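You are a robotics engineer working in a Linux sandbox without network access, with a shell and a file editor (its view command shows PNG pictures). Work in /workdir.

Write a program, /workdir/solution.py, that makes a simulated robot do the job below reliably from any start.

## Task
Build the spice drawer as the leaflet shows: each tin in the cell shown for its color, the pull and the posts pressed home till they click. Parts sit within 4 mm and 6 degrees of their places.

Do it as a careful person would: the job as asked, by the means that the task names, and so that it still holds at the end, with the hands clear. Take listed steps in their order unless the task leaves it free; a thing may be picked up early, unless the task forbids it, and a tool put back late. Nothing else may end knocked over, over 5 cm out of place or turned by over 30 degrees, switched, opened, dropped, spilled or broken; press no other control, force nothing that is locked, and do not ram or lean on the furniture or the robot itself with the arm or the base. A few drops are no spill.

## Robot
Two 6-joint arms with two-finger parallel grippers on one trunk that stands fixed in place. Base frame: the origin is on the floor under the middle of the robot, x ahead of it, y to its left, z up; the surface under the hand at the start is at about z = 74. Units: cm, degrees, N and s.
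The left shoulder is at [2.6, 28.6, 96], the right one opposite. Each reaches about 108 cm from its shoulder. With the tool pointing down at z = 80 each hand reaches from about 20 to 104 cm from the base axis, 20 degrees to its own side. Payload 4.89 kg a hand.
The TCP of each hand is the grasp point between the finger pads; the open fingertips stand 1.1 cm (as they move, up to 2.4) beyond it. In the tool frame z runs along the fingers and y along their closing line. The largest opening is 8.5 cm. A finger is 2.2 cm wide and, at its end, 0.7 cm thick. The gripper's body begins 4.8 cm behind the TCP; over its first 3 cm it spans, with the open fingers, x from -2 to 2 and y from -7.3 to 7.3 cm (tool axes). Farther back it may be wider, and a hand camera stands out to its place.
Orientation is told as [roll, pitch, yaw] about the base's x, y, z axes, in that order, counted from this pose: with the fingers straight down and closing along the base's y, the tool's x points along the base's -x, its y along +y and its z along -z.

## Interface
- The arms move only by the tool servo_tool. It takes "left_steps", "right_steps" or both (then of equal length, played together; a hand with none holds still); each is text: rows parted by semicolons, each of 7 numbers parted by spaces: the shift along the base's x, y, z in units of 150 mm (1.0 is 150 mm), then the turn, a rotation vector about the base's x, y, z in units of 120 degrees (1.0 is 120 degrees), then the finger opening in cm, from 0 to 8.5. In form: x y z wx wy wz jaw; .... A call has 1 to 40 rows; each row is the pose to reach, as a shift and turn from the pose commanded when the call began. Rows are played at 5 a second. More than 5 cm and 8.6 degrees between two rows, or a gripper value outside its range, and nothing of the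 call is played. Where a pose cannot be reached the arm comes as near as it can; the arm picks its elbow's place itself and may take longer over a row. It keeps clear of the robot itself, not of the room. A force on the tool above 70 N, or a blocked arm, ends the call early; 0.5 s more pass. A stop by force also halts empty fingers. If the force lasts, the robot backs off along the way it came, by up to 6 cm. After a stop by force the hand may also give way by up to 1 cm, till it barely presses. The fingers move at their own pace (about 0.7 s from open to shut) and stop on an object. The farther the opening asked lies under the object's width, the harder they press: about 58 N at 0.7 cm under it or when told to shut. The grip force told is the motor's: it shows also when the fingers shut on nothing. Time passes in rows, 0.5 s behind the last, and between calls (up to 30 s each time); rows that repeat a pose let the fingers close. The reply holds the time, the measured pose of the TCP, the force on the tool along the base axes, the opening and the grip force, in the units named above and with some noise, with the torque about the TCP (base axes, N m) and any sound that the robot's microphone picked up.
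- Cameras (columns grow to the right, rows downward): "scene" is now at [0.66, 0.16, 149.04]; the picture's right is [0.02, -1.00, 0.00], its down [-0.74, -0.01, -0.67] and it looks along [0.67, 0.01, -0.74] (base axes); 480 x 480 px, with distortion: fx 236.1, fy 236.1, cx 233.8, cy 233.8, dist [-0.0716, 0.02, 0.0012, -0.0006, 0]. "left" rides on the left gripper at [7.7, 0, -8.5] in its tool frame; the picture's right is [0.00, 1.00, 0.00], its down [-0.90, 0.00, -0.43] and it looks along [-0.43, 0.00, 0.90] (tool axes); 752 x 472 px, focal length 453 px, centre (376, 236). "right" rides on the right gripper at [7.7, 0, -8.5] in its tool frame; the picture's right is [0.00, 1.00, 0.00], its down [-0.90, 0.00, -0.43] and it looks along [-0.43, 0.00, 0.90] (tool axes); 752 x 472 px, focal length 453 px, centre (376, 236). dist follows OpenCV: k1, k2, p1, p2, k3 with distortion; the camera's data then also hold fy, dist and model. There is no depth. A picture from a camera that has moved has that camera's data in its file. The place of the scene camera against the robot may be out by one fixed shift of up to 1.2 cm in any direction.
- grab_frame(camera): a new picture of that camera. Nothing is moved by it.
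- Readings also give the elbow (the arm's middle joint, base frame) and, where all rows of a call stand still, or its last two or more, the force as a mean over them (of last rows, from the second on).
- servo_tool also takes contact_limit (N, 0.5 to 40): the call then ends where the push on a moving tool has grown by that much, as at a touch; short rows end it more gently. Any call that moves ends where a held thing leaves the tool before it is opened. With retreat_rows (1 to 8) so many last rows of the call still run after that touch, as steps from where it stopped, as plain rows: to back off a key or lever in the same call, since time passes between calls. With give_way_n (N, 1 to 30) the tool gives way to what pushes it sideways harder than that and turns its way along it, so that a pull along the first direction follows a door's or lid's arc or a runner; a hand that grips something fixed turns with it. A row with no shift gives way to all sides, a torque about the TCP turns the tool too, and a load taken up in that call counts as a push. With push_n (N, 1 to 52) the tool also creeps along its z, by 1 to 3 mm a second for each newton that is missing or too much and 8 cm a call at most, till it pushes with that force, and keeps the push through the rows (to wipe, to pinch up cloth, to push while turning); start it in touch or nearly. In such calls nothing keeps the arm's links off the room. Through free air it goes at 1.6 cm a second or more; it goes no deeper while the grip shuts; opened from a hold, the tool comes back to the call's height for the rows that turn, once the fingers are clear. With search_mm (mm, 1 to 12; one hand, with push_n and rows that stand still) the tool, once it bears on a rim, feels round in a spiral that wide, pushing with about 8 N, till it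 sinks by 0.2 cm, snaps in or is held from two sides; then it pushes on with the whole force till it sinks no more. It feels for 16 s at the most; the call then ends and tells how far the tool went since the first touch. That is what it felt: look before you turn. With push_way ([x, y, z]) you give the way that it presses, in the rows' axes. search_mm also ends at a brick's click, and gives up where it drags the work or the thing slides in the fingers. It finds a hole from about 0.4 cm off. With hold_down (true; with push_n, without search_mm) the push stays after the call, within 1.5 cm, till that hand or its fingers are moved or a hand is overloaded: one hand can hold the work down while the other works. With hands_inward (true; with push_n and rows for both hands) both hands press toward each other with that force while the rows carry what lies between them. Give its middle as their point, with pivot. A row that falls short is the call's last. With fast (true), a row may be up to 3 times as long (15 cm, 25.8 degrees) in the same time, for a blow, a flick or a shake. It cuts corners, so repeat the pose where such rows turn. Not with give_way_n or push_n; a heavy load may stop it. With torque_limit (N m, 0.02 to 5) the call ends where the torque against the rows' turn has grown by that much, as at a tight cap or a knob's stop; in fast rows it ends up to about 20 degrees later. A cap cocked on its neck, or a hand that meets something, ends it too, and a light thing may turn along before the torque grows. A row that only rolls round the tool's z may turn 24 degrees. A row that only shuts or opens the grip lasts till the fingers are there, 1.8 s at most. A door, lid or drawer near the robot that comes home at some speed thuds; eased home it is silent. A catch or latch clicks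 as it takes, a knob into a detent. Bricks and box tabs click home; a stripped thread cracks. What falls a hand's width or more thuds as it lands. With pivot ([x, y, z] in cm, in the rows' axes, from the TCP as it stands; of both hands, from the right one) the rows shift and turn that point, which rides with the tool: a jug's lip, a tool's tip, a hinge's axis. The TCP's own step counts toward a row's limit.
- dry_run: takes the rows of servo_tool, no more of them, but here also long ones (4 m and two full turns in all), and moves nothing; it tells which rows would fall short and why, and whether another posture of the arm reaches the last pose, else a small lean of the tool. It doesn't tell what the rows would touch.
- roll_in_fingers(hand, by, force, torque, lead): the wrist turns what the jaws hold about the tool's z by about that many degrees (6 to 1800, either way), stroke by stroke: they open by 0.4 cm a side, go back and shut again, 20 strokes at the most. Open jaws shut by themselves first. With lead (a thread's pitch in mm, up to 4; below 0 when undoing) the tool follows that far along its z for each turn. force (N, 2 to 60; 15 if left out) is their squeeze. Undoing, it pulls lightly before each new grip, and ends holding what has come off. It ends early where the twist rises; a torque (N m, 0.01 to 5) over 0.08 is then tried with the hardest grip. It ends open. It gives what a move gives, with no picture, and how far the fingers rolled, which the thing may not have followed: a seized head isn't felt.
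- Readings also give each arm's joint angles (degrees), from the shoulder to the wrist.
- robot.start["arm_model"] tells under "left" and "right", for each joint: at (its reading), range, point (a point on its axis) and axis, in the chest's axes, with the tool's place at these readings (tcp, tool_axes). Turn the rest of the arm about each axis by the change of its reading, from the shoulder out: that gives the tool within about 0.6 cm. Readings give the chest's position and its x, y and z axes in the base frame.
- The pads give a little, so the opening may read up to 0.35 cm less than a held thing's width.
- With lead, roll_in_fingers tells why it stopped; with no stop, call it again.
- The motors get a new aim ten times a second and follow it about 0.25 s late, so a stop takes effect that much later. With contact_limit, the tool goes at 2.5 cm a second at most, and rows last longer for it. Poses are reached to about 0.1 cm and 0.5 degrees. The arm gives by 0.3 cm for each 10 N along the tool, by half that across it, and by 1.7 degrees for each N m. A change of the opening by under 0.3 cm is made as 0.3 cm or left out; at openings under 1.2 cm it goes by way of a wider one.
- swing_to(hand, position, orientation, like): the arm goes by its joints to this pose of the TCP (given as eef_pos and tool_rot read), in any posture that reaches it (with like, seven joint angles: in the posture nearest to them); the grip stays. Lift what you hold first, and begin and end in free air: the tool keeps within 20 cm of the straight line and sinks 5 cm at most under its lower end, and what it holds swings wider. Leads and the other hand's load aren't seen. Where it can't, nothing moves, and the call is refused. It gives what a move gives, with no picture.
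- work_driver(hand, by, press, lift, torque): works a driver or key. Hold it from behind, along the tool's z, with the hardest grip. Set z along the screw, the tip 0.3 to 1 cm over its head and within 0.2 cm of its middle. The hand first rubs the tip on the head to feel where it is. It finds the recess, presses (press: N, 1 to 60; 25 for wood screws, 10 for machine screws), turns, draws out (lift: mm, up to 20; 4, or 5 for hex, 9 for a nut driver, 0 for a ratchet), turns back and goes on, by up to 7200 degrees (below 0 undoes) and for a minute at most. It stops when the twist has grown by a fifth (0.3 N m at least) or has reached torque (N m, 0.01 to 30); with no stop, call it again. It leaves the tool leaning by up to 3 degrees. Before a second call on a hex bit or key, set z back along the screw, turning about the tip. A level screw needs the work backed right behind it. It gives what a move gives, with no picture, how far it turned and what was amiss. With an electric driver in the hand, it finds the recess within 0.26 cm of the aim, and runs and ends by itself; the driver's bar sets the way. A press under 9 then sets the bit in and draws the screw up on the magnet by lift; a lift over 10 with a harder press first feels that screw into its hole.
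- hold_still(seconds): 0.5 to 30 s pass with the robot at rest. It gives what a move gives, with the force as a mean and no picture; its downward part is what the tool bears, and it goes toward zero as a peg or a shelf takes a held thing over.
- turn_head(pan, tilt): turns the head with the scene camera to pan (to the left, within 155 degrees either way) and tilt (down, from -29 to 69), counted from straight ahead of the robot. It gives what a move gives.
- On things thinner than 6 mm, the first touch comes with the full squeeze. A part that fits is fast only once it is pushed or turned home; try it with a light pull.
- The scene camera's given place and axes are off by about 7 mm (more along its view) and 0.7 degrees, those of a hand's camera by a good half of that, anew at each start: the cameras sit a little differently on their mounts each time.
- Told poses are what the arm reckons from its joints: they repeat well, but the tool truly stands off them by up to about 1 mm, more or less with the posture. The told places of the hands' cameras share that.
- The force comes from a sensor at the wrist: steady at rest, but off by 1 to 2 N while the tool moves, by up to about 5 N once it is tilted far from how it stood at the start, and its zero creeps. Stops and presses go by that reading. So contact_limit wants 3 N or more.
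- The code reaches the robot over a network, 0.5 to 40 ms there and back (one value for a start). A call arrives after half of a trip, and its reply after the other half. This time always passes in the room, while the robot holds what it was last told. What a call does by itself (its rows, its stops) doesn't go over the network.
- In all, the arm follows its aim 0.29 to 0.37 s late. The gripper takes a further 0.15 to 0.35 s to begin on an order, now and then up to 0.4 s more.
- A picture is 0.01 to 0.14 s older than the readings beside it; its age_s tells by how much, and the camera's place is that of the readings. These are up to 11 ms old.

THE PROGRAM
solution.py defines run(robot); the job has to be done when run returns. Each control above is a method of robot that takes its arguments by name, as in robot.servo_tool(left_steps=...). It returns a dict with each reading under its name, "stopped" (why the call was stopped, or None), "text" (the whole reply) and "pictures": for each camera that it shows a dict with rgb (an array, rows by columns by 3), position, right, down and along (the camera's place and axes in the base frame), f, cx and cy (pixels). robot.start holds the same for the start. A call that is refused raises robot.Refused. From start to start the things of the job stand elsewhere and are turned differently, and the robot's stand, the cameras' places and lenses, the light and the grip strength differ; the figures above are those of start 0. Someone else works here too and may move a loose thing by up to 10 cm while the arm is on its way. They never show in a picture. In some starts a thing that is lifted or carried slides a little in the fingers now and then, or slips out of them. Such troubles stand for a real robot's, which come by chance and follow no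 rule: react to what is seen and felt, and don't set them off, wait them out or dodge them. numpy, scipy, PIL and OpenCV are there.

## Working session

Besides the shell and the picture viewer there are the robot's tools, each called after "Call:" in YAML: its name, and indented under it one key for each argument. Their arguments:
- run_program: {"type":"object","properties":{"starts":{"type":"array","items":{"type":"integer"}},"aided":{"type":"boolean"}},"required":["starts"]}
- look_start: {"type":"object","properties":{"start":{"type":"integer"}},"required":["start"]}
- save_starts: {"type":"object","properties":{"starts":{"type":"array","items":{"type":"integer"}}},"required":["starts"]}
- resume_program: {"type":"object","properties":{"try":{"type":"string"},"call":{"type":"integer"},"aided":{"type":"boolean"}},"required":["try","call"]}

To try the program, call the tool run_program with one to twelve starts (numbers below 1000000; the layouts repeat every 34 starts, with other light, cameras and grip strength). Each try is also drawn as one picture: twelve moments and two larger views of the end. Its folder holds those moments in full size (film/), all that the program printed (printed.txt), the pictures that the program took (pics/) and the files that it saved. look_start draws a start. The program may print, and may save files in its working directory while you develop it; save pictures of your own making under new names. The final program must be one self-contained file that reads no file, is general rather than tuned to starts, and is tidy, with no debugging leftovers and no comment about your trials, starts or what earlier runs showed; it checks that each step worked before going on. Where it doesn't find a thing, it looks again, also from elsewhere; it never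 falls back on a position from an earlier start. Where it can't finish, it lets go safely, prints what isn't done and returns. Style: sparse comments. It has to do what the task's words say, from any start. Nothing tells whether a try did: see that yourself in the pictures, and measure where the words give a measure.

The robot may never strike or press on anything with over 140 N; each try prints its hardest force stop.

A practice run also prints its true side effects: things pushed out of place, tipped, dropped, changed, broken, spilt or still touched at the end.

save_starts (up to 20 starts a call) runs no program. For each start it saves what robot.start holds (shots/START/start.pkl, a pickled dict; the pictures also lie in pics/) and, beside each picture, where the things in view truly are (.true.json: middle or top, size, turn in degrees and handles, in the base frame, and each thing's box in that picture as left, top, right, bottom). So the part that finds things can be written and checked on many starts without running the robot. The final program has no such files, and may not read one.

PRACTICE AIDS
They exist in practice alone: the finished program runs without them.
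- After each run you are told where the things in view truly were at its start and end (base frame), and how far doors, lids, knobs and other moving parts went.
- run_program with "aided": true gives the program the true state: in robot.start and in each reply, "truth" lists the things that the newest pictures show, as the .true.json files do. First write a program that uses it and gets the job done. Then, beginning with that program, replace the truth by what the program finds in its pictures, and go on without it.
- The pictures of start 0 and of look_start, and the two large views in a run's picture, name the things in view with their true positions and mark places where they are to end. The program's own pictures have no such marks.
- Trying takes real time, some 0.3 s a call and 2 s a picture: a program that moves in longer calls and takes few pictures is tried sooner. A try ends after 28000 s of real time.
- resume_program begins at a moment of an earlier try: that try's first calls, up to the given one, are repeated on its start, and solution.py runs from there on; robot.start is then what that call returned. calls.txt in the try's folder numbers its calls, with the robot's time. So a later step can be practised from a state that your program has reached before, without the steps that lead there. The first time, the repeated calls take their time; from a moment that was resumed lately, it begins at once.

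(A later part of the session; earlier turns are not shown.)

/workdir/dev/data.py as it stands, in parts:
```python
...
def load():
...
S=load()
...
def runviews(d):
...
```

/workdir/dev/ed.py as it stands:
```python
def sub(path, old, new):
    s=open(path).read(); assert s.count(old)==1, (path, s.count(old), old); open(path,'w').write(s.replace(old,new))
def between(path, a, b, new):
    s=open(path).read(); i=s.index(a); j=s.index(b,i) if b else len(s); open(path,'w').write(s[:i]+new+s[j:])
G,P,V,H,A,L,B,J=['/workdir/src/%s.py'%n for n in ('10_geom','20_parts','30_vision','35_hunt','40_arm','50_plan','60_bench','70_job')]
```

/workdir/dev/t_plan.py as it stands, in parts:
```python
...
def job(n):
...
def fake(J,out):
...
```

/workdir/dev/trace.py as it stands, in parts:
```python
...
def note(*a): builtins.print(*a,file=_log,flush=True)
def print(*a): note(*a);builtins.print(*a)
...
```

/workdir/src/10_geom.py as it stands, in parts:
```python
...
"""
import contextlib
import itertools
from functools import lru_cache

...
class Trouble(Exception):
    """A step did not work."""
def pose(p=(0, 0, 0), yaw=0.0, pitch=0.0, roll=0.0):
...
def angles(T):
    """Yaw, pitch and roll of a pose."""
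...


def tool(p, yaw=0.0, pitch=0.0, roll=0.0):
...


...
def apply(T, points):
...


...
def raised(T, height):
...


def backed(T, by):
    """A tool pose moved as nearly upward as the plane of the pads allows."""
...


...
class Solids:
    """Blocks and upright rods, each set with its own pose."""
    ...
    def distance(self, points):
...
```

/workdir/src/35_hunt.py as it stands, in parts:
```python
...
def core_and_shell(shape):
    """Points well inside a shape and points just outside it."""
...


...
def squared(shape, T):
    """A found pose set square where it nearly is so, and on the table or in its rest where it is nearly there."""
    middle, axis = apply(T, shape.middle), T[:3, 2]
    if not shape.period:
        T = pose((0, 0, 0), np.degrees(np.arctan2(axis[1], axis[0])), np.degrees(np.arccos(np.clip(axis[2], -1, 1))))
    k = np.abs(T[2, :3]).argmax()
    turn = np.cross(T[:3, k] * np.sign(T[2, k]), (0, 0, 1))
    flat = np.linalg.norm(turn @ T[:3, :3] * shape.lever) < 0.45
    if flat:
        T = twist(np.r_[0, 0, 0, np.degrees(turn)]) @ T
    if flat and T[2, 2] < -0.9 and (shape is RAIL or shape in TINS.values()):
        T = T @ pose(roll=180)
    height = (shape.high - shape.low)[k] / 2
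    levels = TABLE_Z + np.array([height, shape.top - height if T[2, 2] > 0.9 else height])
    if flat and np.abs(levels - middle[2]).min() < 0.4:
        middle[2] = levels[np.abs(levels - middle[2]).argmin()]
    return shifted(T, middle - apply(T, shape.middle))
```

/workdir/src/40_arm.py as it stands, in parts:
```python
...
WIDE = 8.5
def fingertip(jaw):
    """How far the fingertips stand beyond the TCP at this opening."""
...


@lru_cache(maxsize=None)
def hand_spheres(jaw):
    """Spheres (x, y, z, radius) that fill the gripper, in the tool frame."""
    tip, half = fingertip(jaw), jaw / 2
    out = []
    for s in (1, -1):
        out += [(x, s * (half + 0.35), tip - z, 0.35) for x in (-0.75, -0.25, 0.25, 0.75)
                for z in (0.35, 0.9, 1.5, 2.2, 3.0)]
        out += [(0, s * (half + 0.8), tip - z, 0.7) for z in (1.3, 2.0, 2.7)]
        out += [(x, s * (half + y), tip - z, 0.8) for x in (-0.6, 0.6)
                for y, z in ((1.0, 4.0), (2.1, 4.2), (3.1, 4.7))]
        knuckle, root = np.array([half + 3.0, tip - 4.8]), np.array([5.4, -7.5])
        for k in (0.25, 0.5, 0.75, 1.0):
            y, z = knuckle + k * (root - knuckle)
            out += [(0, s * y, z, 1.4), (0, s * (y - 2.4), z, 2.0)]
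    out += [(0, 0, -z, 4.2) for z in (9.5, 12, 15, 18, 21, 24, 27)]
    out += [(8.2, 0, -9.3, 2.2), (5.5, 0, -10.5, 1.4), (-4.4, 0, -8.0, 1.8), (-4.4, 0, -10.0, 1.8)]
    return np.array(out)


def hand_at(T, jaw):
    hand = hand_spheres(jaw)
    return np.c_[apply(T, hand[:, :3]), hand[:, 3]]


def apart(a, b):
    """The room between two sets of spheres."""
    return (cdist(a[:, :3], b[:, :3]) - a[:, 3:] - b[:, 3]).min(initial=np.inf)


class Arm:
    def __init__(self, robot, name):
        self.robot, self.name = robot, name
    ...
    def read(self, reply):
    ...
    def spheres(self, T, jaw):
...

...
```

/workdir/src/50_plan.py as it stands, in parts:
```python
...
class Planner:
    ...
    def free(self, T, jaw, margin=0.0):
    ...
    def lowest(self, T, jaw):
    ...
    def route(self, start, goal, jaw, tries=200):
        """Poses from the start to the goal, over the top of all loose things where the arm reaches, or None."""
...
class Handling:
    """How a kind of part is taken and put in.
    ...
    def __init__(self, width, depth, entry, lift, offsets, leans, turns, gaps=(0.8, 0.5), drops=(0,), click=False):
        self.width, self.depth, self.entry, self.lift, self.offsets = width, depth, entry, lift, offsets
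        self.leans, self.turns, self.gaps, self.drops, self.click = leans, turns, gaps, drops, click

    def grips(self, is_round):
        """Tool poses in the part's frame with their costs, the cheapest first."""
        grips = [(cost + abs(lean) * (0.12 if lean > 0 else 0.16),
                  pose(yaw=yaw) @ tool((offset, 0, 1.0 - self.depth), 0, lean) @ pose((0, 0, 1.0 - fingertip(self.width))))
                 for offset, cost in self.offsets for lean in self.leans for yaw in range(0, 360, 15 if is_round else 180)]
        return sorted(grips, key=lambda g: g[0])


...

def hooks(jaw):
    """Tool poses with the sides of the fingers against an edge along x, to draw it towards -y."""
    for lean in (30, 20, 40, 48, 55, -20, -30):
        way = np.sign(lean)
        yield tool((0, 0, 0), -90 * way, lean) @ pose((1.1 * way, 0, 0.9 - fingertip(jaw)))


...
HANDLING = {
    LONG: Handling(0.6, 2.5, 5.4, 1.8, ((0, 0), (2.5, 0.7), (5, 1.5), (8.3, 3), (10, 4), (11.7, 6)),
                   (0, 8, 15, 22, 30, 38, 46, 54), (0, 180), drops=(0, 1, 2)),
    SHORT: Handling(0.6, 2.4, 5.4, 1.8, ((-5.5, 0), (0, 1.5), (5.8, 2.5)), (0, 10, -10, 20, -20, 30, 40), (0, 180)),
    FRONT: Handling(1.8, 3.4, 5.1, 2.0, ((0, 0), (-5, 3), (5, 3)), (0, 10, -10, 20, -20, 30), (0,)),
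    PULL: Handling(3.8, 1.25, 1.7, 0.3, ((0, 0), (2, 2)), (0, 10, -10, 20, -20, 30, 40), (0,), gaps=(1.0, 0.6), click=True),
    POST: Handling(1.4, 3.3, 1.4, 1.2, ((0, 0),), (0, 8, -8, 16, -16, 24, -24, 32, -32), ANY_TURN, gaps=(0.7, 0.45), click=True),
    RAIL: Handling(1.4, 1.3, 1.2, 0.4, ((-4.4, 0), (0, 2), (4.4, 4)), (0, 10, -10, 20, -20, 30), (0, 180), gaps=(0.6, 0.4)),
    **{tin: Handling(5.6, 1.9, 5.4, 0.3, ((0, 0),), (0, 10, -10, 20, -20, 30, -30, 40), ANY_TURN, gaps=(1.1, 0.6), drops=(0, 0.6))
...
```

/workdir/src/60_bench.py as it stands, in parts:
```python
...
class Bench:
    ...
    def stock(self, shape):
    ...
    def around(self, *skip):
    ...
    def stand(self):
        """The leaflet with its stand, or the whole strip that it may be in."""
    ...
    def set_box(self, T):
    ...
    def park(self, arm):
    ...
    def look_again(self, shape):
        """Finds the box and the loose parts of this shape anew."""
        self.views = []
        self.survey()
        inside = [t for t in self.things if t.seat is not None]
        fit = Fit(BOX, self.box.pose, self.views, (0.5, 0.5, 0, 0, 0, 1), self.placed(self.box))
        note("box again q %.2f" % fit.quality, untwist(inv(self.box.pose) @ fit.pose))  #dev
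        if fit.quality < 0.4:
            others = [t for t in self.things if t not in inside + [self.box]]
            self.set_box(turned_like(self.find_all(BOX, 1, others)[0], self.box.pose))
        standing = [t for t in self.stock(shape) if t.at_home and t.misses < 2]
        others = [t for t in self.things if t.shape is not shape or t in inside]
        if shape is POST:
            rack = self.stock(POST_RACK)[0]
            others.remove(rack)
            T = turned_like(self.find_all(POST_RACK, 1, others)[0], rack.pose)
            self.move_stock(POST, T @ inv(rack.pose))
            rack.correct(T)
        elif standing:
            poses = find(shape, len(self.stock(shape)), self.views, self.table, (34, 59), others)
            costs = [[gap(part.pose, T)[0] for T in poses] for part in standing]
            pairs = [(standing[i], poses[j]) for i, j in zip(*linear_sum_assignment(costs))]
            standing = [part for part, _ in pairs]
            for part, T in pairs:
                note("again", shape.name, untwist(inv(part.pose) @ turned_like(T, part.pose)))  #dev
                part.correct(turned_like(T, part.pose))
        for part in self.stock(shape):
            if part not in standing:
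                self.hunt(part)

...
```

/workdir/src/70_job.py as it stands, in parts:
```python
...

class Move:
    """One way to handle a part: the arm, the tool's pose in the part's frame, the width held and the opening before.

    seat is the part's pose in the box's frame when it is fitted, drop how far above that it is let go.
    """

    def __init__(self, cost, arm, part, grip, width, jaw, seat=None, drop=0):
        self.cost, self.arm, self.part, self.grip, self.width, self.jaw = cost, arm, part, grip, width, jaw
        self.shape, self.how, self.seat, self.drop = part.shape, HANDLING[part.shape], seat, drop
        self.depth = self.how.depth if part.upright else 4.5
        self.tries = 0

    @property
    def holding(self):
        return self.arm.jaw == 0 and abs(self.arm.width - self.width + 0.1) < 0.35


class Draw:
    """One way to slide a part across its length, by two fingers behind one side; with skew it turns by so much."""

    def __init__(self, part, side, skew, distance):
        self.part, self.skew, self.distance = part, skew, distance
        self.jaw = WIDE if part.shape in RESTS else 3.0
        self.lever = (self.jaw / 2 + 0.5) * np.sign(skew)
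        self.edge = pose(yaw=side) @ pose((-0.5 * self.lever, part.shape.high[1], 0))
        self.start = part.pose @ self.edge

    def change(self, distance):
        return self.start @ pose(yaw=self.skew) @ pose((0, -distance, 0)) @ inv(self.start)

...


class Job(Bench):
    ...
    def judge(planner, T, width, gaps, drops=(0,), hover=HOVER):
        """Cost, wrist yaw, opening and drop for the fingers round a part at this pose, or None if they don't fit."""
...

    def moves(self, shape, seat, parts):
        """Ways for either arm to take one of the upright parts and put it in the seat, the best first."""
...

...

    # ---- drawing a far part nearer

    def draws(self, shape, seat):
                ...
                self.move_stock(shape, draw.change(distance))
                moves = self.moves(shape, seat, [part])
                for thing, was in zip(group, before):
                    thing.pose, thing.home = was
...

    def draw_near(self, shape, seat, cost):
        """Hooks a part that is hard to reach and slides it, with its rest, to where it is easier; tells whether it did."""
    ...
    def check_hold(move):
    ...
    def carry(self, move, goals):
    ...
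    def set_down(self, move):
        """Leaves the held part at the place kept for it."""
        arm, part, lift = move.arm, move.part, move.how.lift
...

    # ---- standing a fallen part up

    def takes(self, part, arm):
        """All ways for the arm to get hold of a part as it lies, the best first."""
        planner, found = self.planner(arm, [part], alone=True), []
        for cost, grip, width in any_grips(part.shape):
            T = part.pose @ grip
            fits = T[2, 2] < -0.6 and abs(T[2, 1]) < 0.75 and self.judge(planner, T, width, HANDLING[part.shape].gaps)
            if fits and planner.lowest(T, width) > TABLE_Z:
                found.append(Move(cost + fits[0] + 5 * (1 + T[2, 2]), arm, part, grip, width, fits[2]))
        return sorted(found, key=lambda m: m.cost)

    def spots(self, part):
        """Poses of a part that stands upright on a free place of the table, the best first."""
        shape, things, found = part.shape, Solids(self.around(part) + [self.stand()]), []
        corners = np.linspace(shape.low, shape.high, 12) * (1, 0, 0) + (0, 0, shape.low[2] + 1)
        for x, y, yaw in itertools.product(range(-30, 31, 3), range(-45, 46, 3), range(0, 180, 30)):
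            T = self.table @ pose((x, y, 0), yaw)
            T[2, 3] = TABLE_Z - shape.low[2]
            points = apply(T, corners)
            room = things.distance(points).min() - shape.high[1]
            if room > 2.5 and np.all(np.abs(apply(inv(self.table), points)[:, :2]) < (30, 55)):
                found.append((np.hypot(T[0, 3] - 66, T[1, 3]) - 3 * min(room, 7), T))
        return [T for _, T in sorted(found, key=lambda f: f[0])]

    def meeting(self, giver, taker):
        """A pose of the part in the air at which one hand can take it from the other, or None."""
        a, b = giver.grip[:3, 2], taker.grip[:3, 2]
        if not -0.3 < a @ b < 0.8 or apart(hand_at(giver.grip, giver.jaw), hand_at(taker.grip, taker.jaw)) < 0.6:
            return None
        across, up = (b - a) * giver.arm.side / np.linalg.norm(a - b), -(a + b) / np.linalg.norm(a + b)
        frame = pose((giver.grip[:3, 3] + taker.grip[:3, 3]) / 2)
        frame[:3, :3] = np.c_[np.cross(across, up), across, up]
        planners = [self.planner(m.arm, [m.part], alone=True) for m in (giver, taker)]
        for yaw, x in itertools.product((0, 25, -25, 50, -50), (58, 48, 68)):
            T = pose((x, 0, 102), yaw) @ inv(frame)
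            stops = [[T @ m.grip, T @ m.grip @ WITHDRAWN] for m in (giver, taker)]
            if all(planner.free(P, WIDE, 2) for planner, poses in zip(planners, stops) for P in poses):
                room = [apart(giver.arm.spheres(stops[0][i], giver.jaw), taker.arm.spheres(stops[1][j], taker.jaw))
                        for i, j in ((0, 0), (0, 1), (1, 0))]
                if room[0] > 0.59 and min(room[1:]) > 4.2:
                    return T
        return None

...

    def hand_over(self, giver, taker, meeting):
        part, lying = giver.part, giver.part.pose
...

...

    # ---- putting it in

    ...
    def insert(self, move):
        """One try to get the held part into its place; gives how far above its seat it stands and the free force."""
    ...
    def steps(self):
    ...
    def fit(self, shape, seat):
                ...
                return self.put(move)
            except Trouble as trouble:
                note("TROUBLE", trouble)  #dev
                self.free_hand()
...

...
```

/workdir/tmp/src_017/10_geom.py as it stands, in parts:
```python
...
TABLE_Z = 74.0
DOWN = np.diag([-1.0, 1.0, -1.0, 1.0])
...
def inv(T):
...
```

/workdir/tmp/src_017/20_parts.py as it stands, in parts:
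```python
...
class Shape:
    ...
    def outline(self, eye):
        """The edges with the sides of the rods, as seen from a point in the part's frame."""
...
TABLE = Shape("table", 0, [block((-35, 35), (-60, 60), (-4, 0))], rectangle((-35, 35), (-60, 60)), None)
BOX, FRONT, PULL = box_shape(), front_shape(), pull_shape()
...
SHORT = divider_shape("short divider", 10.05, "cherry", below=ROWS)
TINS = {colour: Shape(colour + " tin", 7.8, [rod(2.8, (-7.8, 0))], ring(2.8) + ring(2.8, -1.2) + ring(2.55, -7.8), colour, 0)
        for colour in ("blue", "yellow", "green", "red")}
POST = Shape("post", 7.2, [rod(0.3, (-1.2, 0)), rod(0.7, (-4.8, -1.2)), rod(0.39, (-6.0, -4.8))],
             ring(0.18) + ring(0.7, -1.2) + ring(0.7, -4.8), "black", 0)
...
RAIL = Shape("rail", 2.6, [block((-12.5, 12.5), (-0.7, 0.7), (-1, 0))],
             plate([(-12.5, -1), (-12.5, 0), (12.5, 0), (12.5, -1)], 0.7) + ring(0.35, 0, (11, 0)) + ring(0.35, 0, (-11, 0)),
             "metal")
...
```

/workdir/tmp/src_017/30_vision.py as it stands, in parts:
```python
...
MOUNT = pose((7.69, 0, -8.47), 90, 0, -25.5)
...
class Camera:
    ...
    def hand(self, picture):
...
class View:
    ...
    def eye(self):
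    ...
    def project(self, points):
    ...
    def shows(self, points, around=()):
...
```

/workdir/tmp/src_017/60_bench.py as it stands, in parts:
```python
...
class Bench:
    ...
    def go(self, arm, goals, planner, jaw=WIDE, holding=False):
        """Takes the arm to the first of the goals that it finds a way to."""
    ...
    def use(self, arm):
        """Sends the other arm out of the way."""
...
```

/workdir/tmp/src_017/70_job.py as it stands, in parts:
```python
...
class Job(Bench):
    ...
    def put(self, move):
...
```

View /workdir/tmp/v.png

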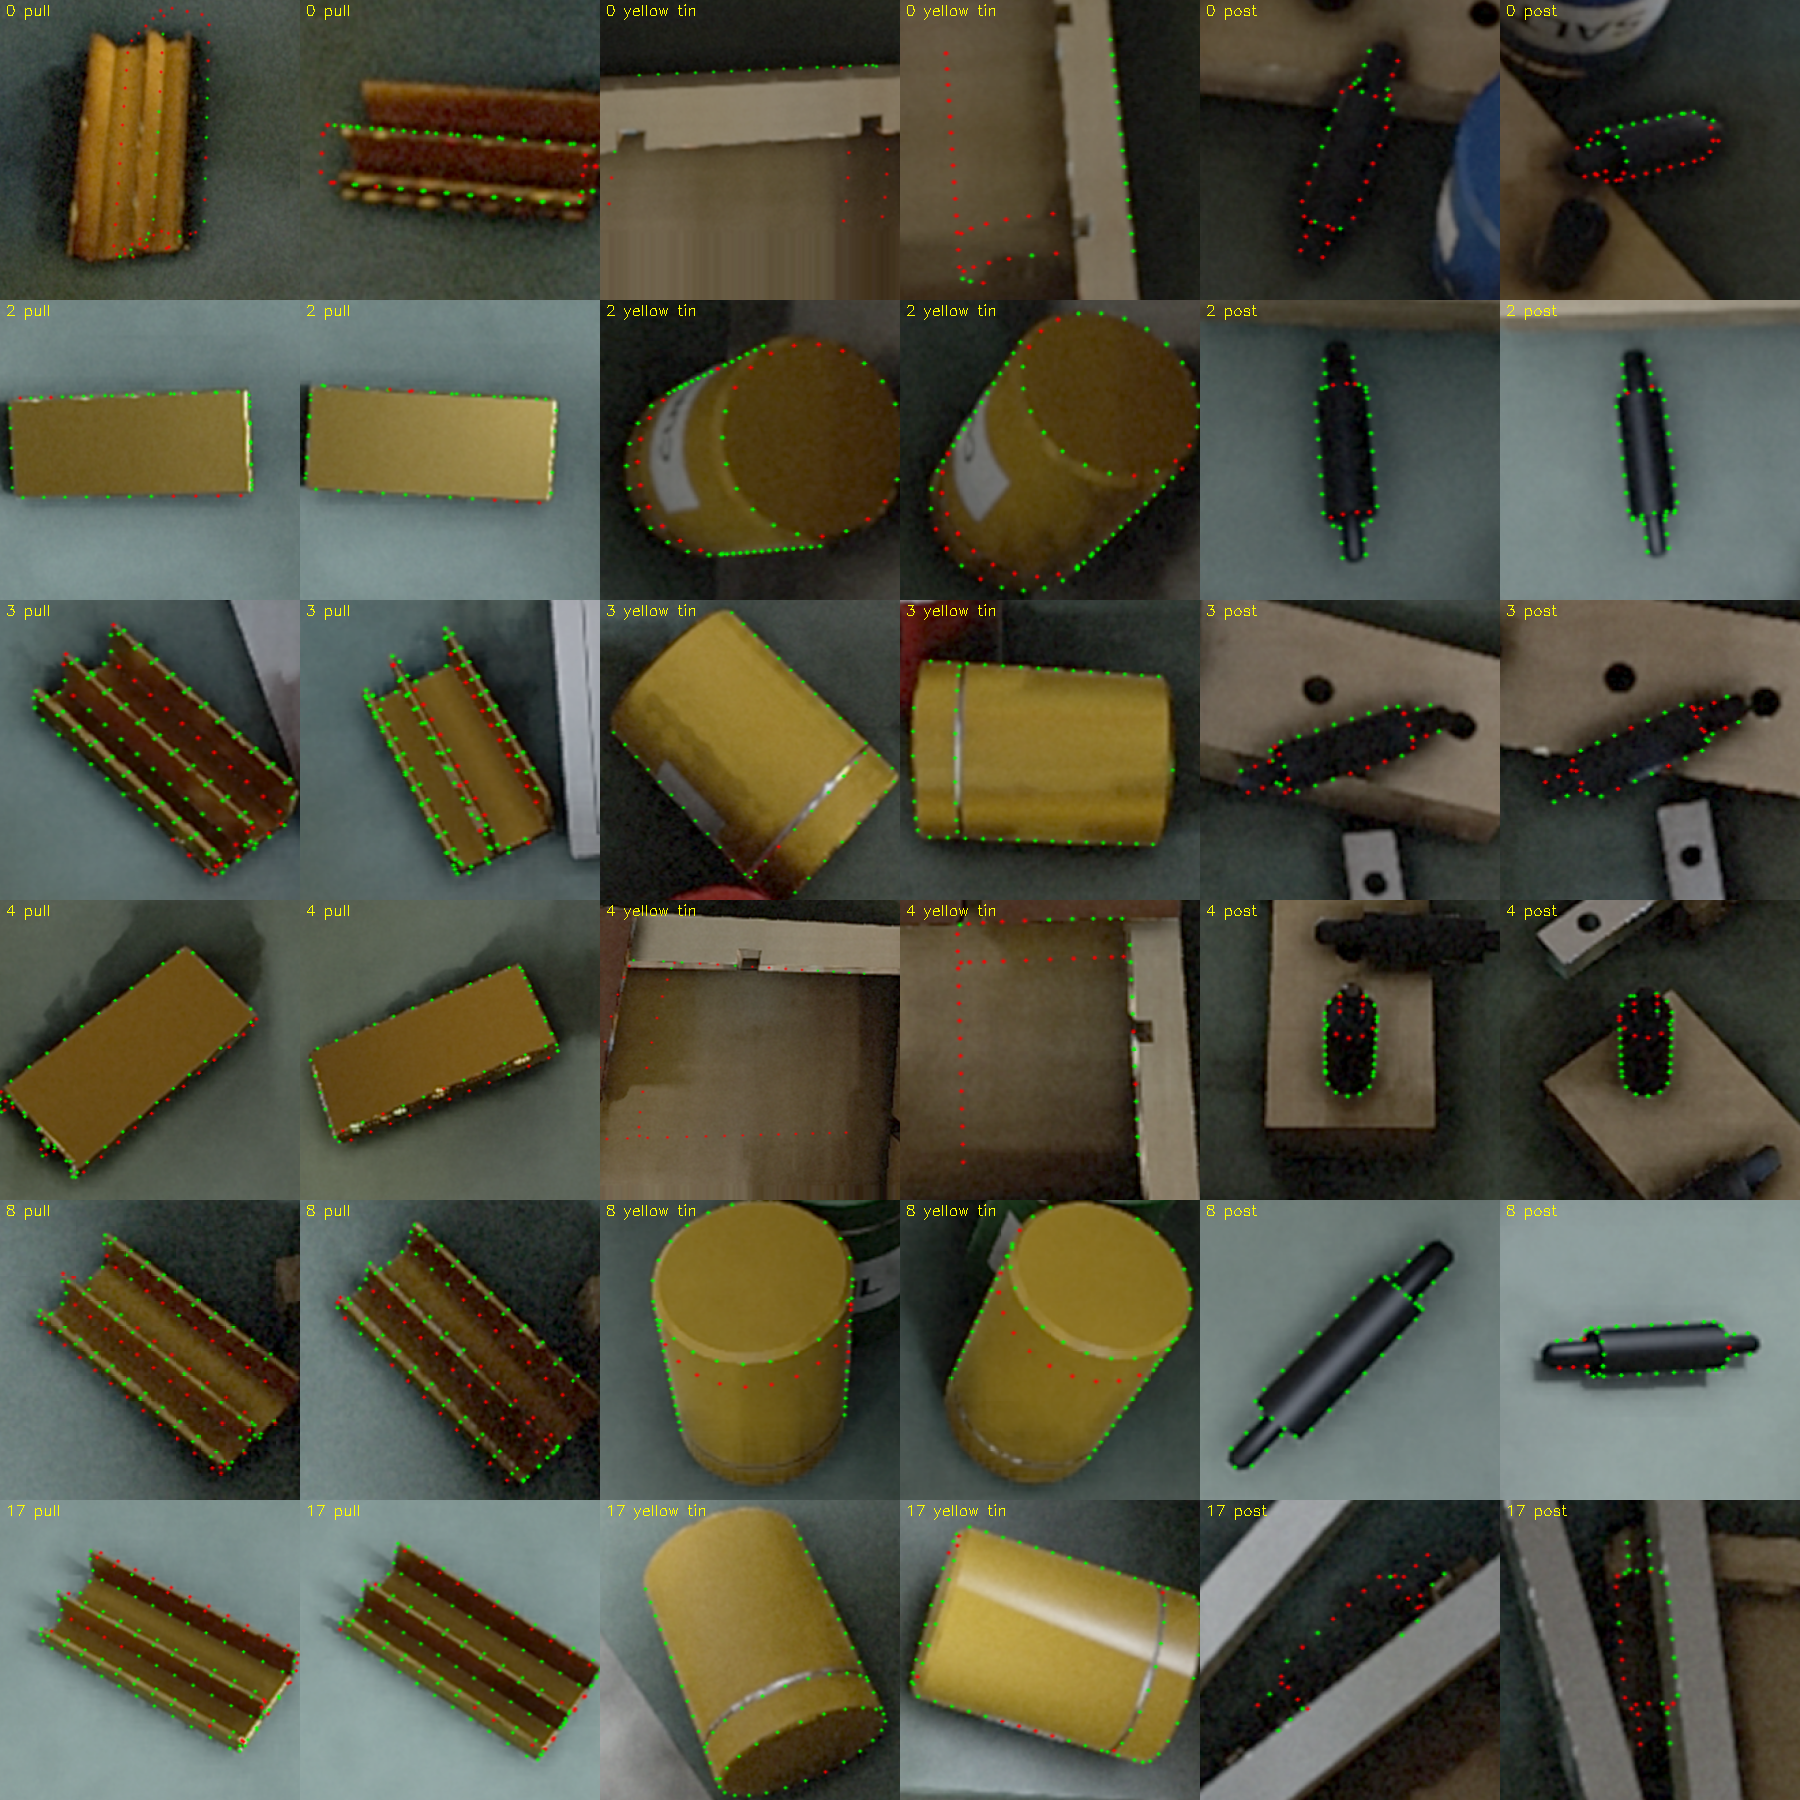

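```bash
cd /workdir/dev; cat > t_x.py <<'E'
from t_plan import *
def draw(J,extra=(),sc=4):
    im=np.full((130*sc,170*sc,3),255,np.uint8)
    for T,solids,c in [(J.table,S.TABLE.solids,(220,255,220))]+[(*t.rest,(140,180,210)) for t in J.things]+[(t.pose,t.shape.solids,(128,128,128)) for t in J.things]+[(*J.stand(),(255,200,200))]+list(extra):
        for s in solids:
            P=S.apply(T,s[:3]+s[3:6]*np.array(list(S.itertools.product((1,-1),repeat=3))))[:,:2];h=cv2.convexHull(np.c_[(85-P[:,1])*sc,(130-P[:,0])*sc].astype(np.int32))
            cv2.fillConvexPoly(im,h,c);cv2.polylines(im,[h],True,(0,0,0))
    for y in (-42,42): cv2.circle(im,((85-y)*sc,124*sc),6,(0,0,255),-1)
    return im
if __name__=='__main__':
    ims=[]
    for n in (0,2,8,17,11,19):
        J=job(n);fake(J,[]);sp=J.spots(J.stock(S.SHORT)[0])[:40:4];ims.append(draw(J,[(T,S.SHORT.solids,(0,0,255)) for T in sp]))
    cv2.imwrite('../tmp/w.png',np.vstack([np.hstack(ims[:3]),np.hstack(ims[3:])]))
    d='/workdir/runs/018_start8';V=runviews(d);th=pickle.load(open(d+'/bench.pkl','rb'))[2];ims=[]
    for name,T in th:
        if 'yellow' in name or 'red' in name:
            p=T[:3,3]-(0,0,4);vs=[v for k,v in V.items() if k<45 and v.shows(np.array([p+(0,0,4),p-(0,0,4)])).all()]
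            for v in sorted(vs,key=lambda v:-np.linalg.norm((v.eye[:3,3]-p)[:2])/np.linalg.norm(v.eye[:3,3]-p)**2)[:2]:
                im=cv2.getRectSubPix(cv2.imread(v.file),(160,160),tuple(map(float,v.project(p[None])[0])));ims.append(cv2.resize(im,(400,400),interpolation=cv2.INTER_CUBIC))
    cv2.imwrite('../tmp/v.png',np.hstack(ims))
E
python3 t_x.py
```

```text
(no output)
```

View /workdir/tmp/v.png

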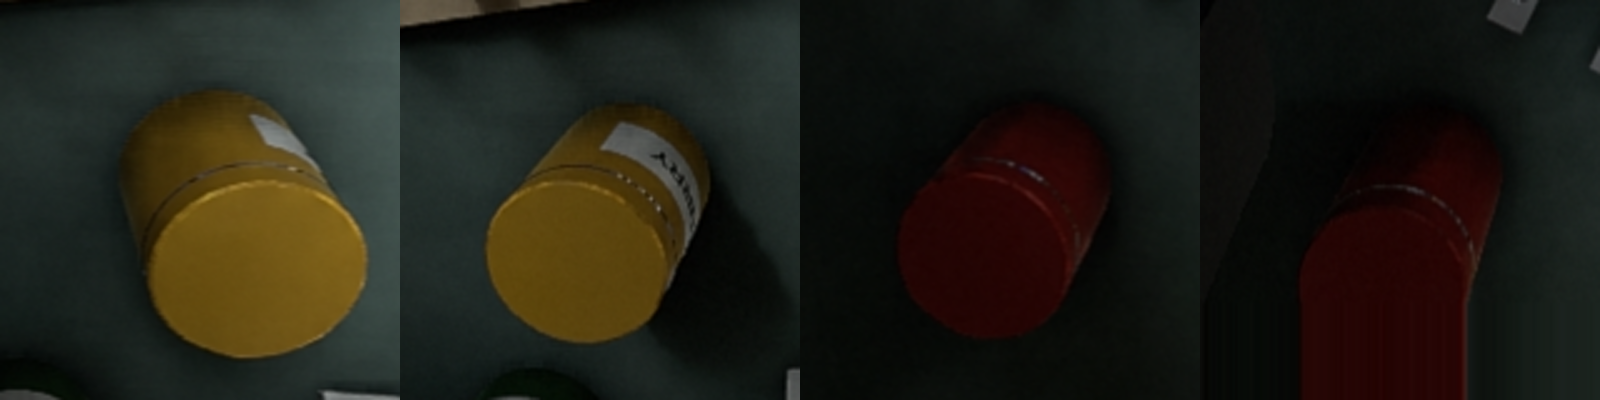

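View /workdir/tmp/w.png

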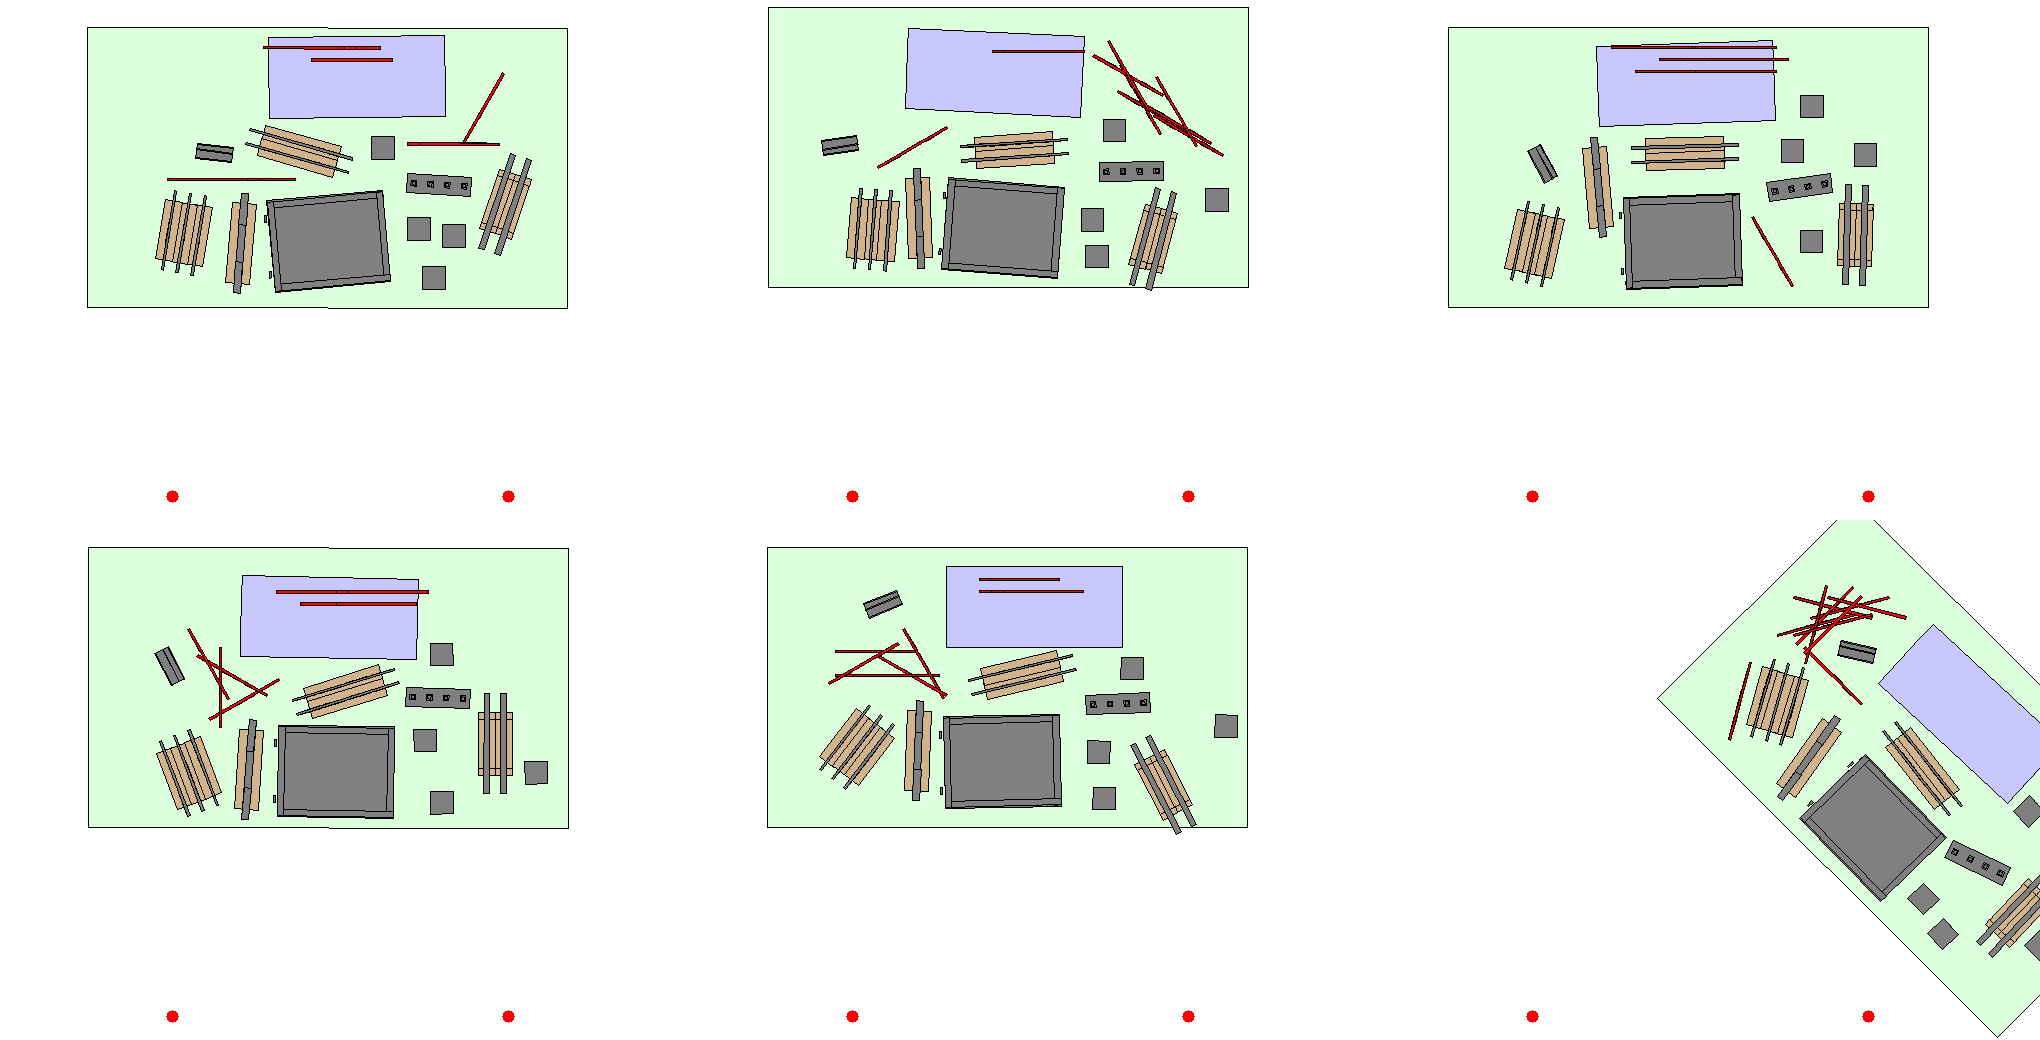

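```bash
cd /workdir; python3 - <<'E'
import sys;sys.path.insert(0,'dev')
from ed import *
sub(H,'''    if flat and T[2, 2] < -0.9 and (shape is RAIL or shape in TINS.values()):
        T = T @ pose(roll=180)
''','''    if shape is RAIL and T[2, 2] < -0.5:
        T = T @ pose(roll=180)
''')
between(L,'    def grips(self','def hooks','''

@lru_cache(maxsize=None)
def top_grips(shape):
    """Tool poses in an upright part's frame with their costs and the width between the pads, the cheapest first."""
    how = HANDLING[shape]
    grips = [(cost + abs(lean) * (0.12 if lean > 0 else 0.16),
              pose(yaw=yaw) @ tool((offset, 0, 1.0 - how.depth), 0, lean) @ pose((0, 0, 1.0 - fingertip(how.width))), how.width)
             for offset, cost in how.offsets for lean in how.leans for yaw in range(0, 360, shape.period and 180 or 15)]
    return sorted(grips, key=lambda g: g[0])


@lru_cache(maxsize=None)
def any_grips(shape):
    """The like for a part that may lie any way up."""
    size, grips = shape.high - shape.low, []
    if shape.period:
        pinches = [(pose(shape.middle), *size), (pose(shape.middle, roll=90), *size[[0, 2, 1]])]
    else:
        pinches = [(pose(shape.middle, pitch=90), 3.6 if shape is POST else size[2], *size[:2])]
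    if shape is PULL:
        pinches.append((pose(shape.middle, roll=-26), size[0], np.hypot(*size[1:]), 1.6))
    for (frame, length, width, height), lean in itertools.product(pinches, range(-45, 46, 15)):
        half, end = height / 2, length / 2 - (0.6 if lean else 0.1) - length / 20 * bool(shape.period)
        depths = (half + 0.5, half - 0.08, half - 0.25) if half < 2 else (2.5 - half if shape.period else 1.4,)
        for offset, side, yaw, (k, depth) in itertools.product(np.linspace(-end, end, 9), (0, 180), (0, 180), enumerate(depths)):
            tips = frame @ pose(roll=side) @ tool((offset, 0, -depth), yaw, lean)
            grips.append((3 + 0.2 * abs(offset) + 0.04 * abs(lean) + 0.5 * k, tips @ pose((1.1 * np.sign(lean), 0, -fingertip(width))), width))
    return sorted((g for g in grips if g[2] < 7), key=lambda g: g[0])


''')
s=open(L).read().replace('drops, click\n\n\n\n@lru','drops, click\n\n\n@lru');open(L,'w').write(s)

between(J,'class Move:','class Draw:','''class Move:
    """One way to handle a part: the arm, the tool's pose in the part's frame, the width held and the opening before.

    yaw: of the wrist as it takes the part. meeting: the part's pose where it is taken from the other hand.
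    seat: the part's pose in the box's frame. drop: how far above that it is let go.
    """

    def __init__(self, cost, arm, part, grip, width, jaw, yaw=None):
        self.cost, self.arm, self.part, self.grip, self.width, self.jaw, self.yaw = cost, arm, part, grip, width, jaw, yaw
        self.shape, self.how = part.shape, HANDLING[part.shape]
        self.meeting, self.seat, self.drop, self.tries = None, None, 0, 0
        self.depth = self.how.depth if part.at_home else 4.5

    def but(self, **changes):
        other = copy.copy(self)
        vars(other).update(changes)
        return other

    @property
    def holding(self):
        return self.arm.jaw == 0 and abs(self.arm.width - self.width + 0.1) < 0.35


''')
sub(G,'import contextlib\n','import contextlib\nimport copy\n')
between(J,'    def moves(self','    # ---- drawing','''    def takes(self, part, arm):
        """Ways for the arm to get hold of a part as it stands or lies, roughly the best first."""
        planner, shape = self.planner(arm, [part], alone=True), part.shape
        for cost, grip, width in top_grips(shape) * bool(part.upright) + any_grips(shape) * (not part.at_home):
            T = part.pose @ grip
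            if T[2, 2] < -0.55 and abs(T[2, 1]) < 0.75 and planner.lowest(T, width) > TABLE_Z:
                fits = self.judge(planner, T, width, HANDLING[shape].gaps)
                if fits:
                    yield Move(cost + fits[0] + 0.6 * (arm is not self.busy), arm, part, grip, width, fits[2], fits[1])

    def puts(self, take, seat, planner, known):
        """The ways in which this hold lets the part be put in its seat."""
        how = take.how
        level = take.grip[2, 2] < -0.45 and abs(take.grip[2, 1]) < 0.01 and (take.grip @ MOUNT)[2, 2] < -0.5
        for turn in how.turns if level else ():
            goal = self.box.pose @ seat @ pose(yaw=turn) @ take.grip
            key = tuple(np.round(goal.ravel(), 2) + 0)
            if key not in known:
                known[key] = self.judge(planner, goal, take.width, (0.35,), how.drops, how.entry + 4)
            if known[key]:
                cost, yaw, _, drop = known[key]
                yield take.but(cost=take.cost + cost + abs(take.yaw - yaw) / 90, seat=seat @ pose(yaw=turn), drop=drop)

    def moves(self, seat, parts):
        """Ways for either arm to take one of the parts and put it in the seat, the best first."""
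        found = []
        for arm, part in itertools.product(self.arms, parts):
            planner, known = self.planner(arm, [part], alone=True), {}
            for take in self.takes(part, arm):
                if len(found) > 8 and take.cost > min(m.cost for m in found) + 3:
                    break
                found += self.puts(take, seat, planner, known)
        return sorted(found, key=lambda m: m.cost)

    def carrier(self, move, alone=False):
        load = apply(inv(move.grip), move.shape.outline((50, 0, 0))[:, 0])
        return self.planner(move.arm, [move.part], load[::len(load) // 60 + 1], alone)

    def first_with_way(self, moves):
        for move in moves[:4] + moves[4::len(moves) // 12 + 1]:
            start = backed(move.part.pose @ move.grip, move.how.lift + 1.5)
            goal = raised(self.box.pose @ move.seat @ move.grip, move.how.entry + 2.5)
            if self.carrier(move, alone=True).route(start, goal, move.width, 60):
                return [move]
        return None

    def choose(self, shape, seat):
        """The holds, in their order, that bring a part of this shape to the seat. A part out of its place goes first."""
        for part in self.stock(shape):
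            holds = not part.at_home and (self.first_with_way(self.moves(seat, [part])) or self.relay(part, seat))
            if holds:
                return holds
        moves = self.moves(seat, self.stock(shape))
        if (not moves or moves[0].cost > 8.5) and self.draw_near(shape, seat, moves[0].cost if moves else np.inf):
            self.look_again(shape)
            moves = self.moves(seat, self.stock(shape))
        holds = self.first_with_way(moves)
        if not holds:
            raise Trouble("no arm can bring the %s to its place" % shape.name)
        return holds

''')
sub(J,'moves = self.moves(shape, seat, [part])\n                for thing','moves = self.moves(seat, [part])\n                for thing')
between(J,'    # ---- standing a fallen part up','    def meeting','''    # ---- passing a fallen part from hand to hand

''')
between(J,'    def meeting','    def hand_over','''    def meeting(self, giver, taker, planners):
        """A pose of the part in the air at which one hand can take it from the other, or None."""
        a, b = giver.grip[:3, 2], taker.grip[:3, 2]
        if giver.arm is taker.arm or not -0.3 < a @ b < 0.8:
            return None
        if apart(hand_at(giver.grip, giver.jaw), hand_at(taker.grip, taker.jaw)) < 0.5:
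            return None
        across, up = (b - a) * giver.arm.side / np.linalg.norm(a - b), -(a + b) / np.linalg.norm(a + b)
        frame = pose((giver.grip[:3, 3] + taker.grip[:3, 3]) / 2)
        frame[:3, :3] = np.c_[np.cross(across, up), across, up]
        for yaw, x in itertools.product((0, 25, -25, 50, -50), (58, 48, 68)):
            T = pose((x, 0, 102), yaw) @ inv(frame)
            stops = {m: (T @ m.grip, T @ m.grip @ WITHDRAWN) for m in (giver, taker)}
            if all(planners[m.arm].free(P, WIDE, 2) for m in stops for P in stops[m]):
                (held, left), (taken, before) = ([m.arm.spheres(P, m.jaw) for P in stops[m]] for m in stops)
                if apart(held, taken) > 0.49 and min(apart(held, before), apart(left, taken)) > 4.2:
                    return T
        return None

    def relay(self, part, seat):
        """Holds by one hand and the other that bring a part from where it lies to its seat, or None."""
        planners = {arm: self.planner(arm, [part], alone=True) for arm in self.arms}
        chains = [[take] for arm in self.arms for take in itertools.islice(self.takes(part, arm), 150)]
        side, lasts, middles = HANDLING[part.shape].gaps[0], [], []
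        for arm in self.arms:
            known = {}
            for (cost, grip, width), up in itertools.product(top_grips(part.shape), (0, 0.6)[:1 + (part.shape is POST)]):
                hold = Move(cost + up, arm, part, raised(grip, up), width, width + 2 * side, 0)
                lasts += sorted(self.puts(hold, seat, planners[arm], known), key=lambda m: m.cost)[:1]
            middles += [Move(cost, arm, part, grip, width, width + 2 * side) for cost, grip, width in any_grips(part.shape)[::7]]

        def joined(takers):
            pairs = sorted(itertools.product(chains, takers), key=lambda p: p[0][-1].cost + p[1].cost)
            meetings = ((chain, taker, self.meeting(chain[-1], taker, planners)) for chain, taker in pairs)
            return next((chain + [taker.but(meeting=T)] for chain, taker, T in meetings if T is not None), None)

        holds = joined(lasts)
        if not holds:
            chains = [chain for chain in (joined([middle]) for middle in middles) if chain]
            holds = joined(lasts)
        return holds

''')
between(J,'    def hand_over','    # ---- putting it in','''    def hand_over(self, giver, taker):
        part, before = giver.part, giver.part.pose
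        self.carry(giver, [taker.meeting @ giver.grip])
        part.pose = giver.arm.now @ inv(giver.grip)
        goal = part.pose @ taker.grip
        if self.go(taker.arm, [goal @ WITHDRAWN], self.planner(taker.arm), taker.jaw):
            if taker.arm.move(goal, step=0.5, rest=1, contact_limit=5):
                taker.arm.grip(0)
            if not taker.holding:
                taker.arm.grip(taker.jaw)
                taker.arm.move(goal @ WITHDRAWN, step=1.5)
        if not taker.holding:
            self.park(taker.arm)
            self.check_hold(giver)
            part.pose = before
            raise Trouble("the %s could not change hands" % part.shape.name)
        self.current = taker
        giver.arm.grip(giver.jaw)
        giver.arm.move(giver.arm.now @ WITHDRAWN, step=1.5)
        self.use(taker.arm)
        part.pose = part.home

''')
between(J,'                for part in self.stock(shape):\n                    if not part.at_home and not self.moves','            except Trouble as trouble:\n                note("TROUBLE"','''                holds = self.choose(shape, seat)
                for m in holds: note("chose", shape.name, m.arm.name, round(m.cost, 1), "w", m.width, "grip", m.grip[:3, 3], angles(m.grip @ DOWN), "at", angles((m.part.pose if m.meeting is None else m.meeting) @ m.grip @ DOWN), round(m.jaw, 1), m.drop)  #dev
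                self.take(holds[0])
                for giver, taker in zip(holds, holds[1:]):
                    self.hand_over(giver, taker)
                return self.put(holds[-1])
''')
sub(J,'''        """Leaves the held part at the place kept for it."""''','''        """Puts the held part back."""''')
sub(L,"RAIL: Handling(1.4, 1.3,","RAIL: Handling(1.4, 1.3,")
E
cat > dev/t_rescue.py <<'E'
from t_plan import *
rng=np.random.default_rng(1)
ATT={'long':[(0,90)],'short':[(0,-90)],'rail':[(0,90),(0,0)],'pull':[(0,180),(0,31)],'post':[(90,0)]*2,'blue':[(90,0)],'red':[(90,0),(180,0)]}
want=sys.argv[1].split(',')
def drop(J,part,pitch,roll):
    sh=part.shape;things=S.Solids(J.around(part));stand=S.Solids([J.stand()])
    for k in range(300):
        u=rng.uniform(0,.7);p=part.home[:3,3]*(1-u)+J.box.pose[:3,3]*u+rng.normal(0,4,3)
        T=S.pose(p,rng.uniform(0,360) if sh.high[0]<9 else S.angles(part.home)[0]+rng.normal(0,25),pitch,roll)@S.pose(-sh.middle)
        pts=S.apply(T,np.r_[sh.edges[:,0],S.core_and_shell(sh)[0]])
        dz=74-pts[:,2].min() if sh.period or pitch!=90 else 74+sh.high[0]-p[2]
        T=S.raised(T,dz);pts[:,2]+=dz
        if stand.distance(pts).min()<1 or not np.all(np.abs(S.apply(S.inv(J.table),pts)[:,:2])<(35,60)): continue
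        for up in (0,2.4,6.2) if sh.high[0]>9 else (0,):
            if things.distance(pts+(0,0,up)).min()>(0.1 if not up else -0.02): return S.raised(T,up),up,things.distance(pts+(0,0,up)).min()
if __name__=='__main__':
 for n in map(int,sys.argv[2:]):
    J=job(n);out=[];fake(J,[]);done=set()
    for sh,seat in J.steps():
      part=J.stock(sh)[0];key=sh.name.split()[0]
      for pitch,roll in ATT.get(key,[]) if (key in want or want==['all']) and sh not in done else []:
        r=drop(J,part,pitch,roll)
        if not r: out.append(key[:2]+' noplace');continue
        part.pose=r[0];t=time.time();plan=J.first_with_way(J.moves(seat,[part])) or J.relay(part,seat);t=time.time()-t
        if plan: out.append('%s%d:%s(%.0fs)'%(key[:2],roll+pitch,''.join(m.arm.name[0] for m in plan),t))
        else: out.append('%s%d:NONE[%d takes, gap %.1f, at %.0f %.0f +%d](%.0fs)'%(key[:2],roll+pitch,sum(len(list(J.takes(part,a))) for a in J.arms),r[2],*r[0][:2,3],r[1],t))
        part.pose=part.home
      done.add(sh);part.seat=seat;J.set_box(J.box.pose)
    print(n,' '.join(out),flush=True)
E
cd dev; export OMP_NUM_THREADS=1 OPENBLAS_NUM_THREADS=1; (timeout 560 python3 t_rescue.py all 0 2 3 4 8 17 > ../tmp/a.txt 2>&1 & timeout 560 python3 t_rescue.py all 1 5 11 14 19 21 > ../tmp/b.txt 2>&1; wait); cat ../tmp/a.txt ../tmp/b.txt
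```

```text
0 lo90:lr(2s) sh-90:NONE[0 takes, gap 0.6, at 67 28 +6](2s) pu180:lrl(14s) pu31:lr(1s) bl90:NONE[0 takes, gap 0.6, at 74 -15 +0](2s) re90:r(2s) re180:rl(2s) po90:rl(4s) po90:r(3s) ra90:rl(1s) ra0:r(0s)
2 lo90:rl(2s) sh-90:rl(4s) pu180:lr(1s) pu31:lrl(5s) bl90:rl(2s) re90:r(1s) re180:rl(1s) po90:rl(3s) po90:rl(5s) ra90:rl(2s) ra0:r(1s)
3 lo90:lr(1s) sh-90:lr(2s) pu180:lrl(3s) pu31:lrl(3s) bl90:rl(2s) re90:rl(2s) re180:NONE[0 takes, gap 12.5, at 98 -36 +0](1s) po90:r(3s) po90:rl(5s) ra90:rl(2s) ra0:r(0s)
4 lo90:rl(2s) sh-90:lr(1s) pu180:lrl(9s) pu31:lr(2s) bl90:r(1s) re90:r(1s) re180:rl(2s) po90:NONE[0 takes, gap 0.3, at 82 -31 +0](5s) po90:r(2s) ra90:rl(1s) ra0:r(0s)
8 lo90:rl(1s) sh-90:lr(2s) pu180:lrl(21s) pu31:lrl(9s) bl90:r(2s) re90:rl(2s) re180:rl(1s) po90:rl(5s) po90:r(2s) ra90:rl(3s) ra0:r(0s)
17 lo90:lr(3s) sh-90:lr(2s) pu180:lr(1s) pu31:lr(1s) bl90:rl(2s) re90:NONE[0 takes, gap 2.7, at 77 -21 +0](3s) re180:rl(2s) po90:r(2s) po90:rl(5s) ra90:rl(3s) ra0:r(1s)
1 lo90:rl(3s) sh-90:lr(1s) pu180:lr(1s) pu31:lr(2s) bl90:rl(2s) re90:rl(15s) re180:rl(2s) po90:rl(4s) po90:r(2s) ra90:rl(2s) ra0:r(0s)
5 lo90:lr(1s) sh-90:lr(2s) pu180:lrl(9s) pu31:lr(1s) bl90:rl(2s) re90:r(2s) re180:NONE[0 takes, gap 0.8, at 65 -14 +0](2s) po90:r(1s) po90:r(2s) ra90:rl(2s) ra0:r(0s)
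11 lo90:lr(2s) sh-90:lr(2s) pu180:lr(1s) pu31:NONE[0 takes, gap 18.5, at 104 31 +0](0s) bl90:NONE[0 takes, gap 0.8, at 85 -5 +0](2s) re90:r(2s) re180:rl(2s) po90:NONE[40 takes, gap 0.7, at 84 -16 +0](5s) po90:NONE[0 takes, gap 0.9, at 74 -11 +0](5s) ra90:rl(2s) ra0:r(1s)
14 lo90:lr(1s) sh-90:lr(2s) pu180:lrl(17s) pu31:lrl(3s) bl90:NONE[0 takes, gap 0.2, at 77 -30 +0](2s) re90:r(2s) re180:rl(2s) po90:r(3s) po90:rl(5s) ra90:rl(1s) ra0:r(0s)
19 lo90:rl(2s) sh-90:rl(2s) pu180:rlr(18s) pu31:rlr(1s) bl90:rl(2s) re90:r(2s) re180:rl(1s) po90:rl(4s) po90:r(2s) ra90:rl(1s) ra0:r(0s)
21 lo90:lr(2s) sh-90:lr(1s) pu180:lr(2s) pu31:lr(2s) bl90:NONE[0 takes, gap 1.0, at 57 -12 +0](3s) re90:NONE[0 takes, gap 0.2, at 58 -14 +0](3s) re180:rl(2s) po90:r(4s) po90:NONE[0 takes, gap 0.6, at 71 -17 +0](5s) ra90:rl(2s) ra0:r(0s)
```

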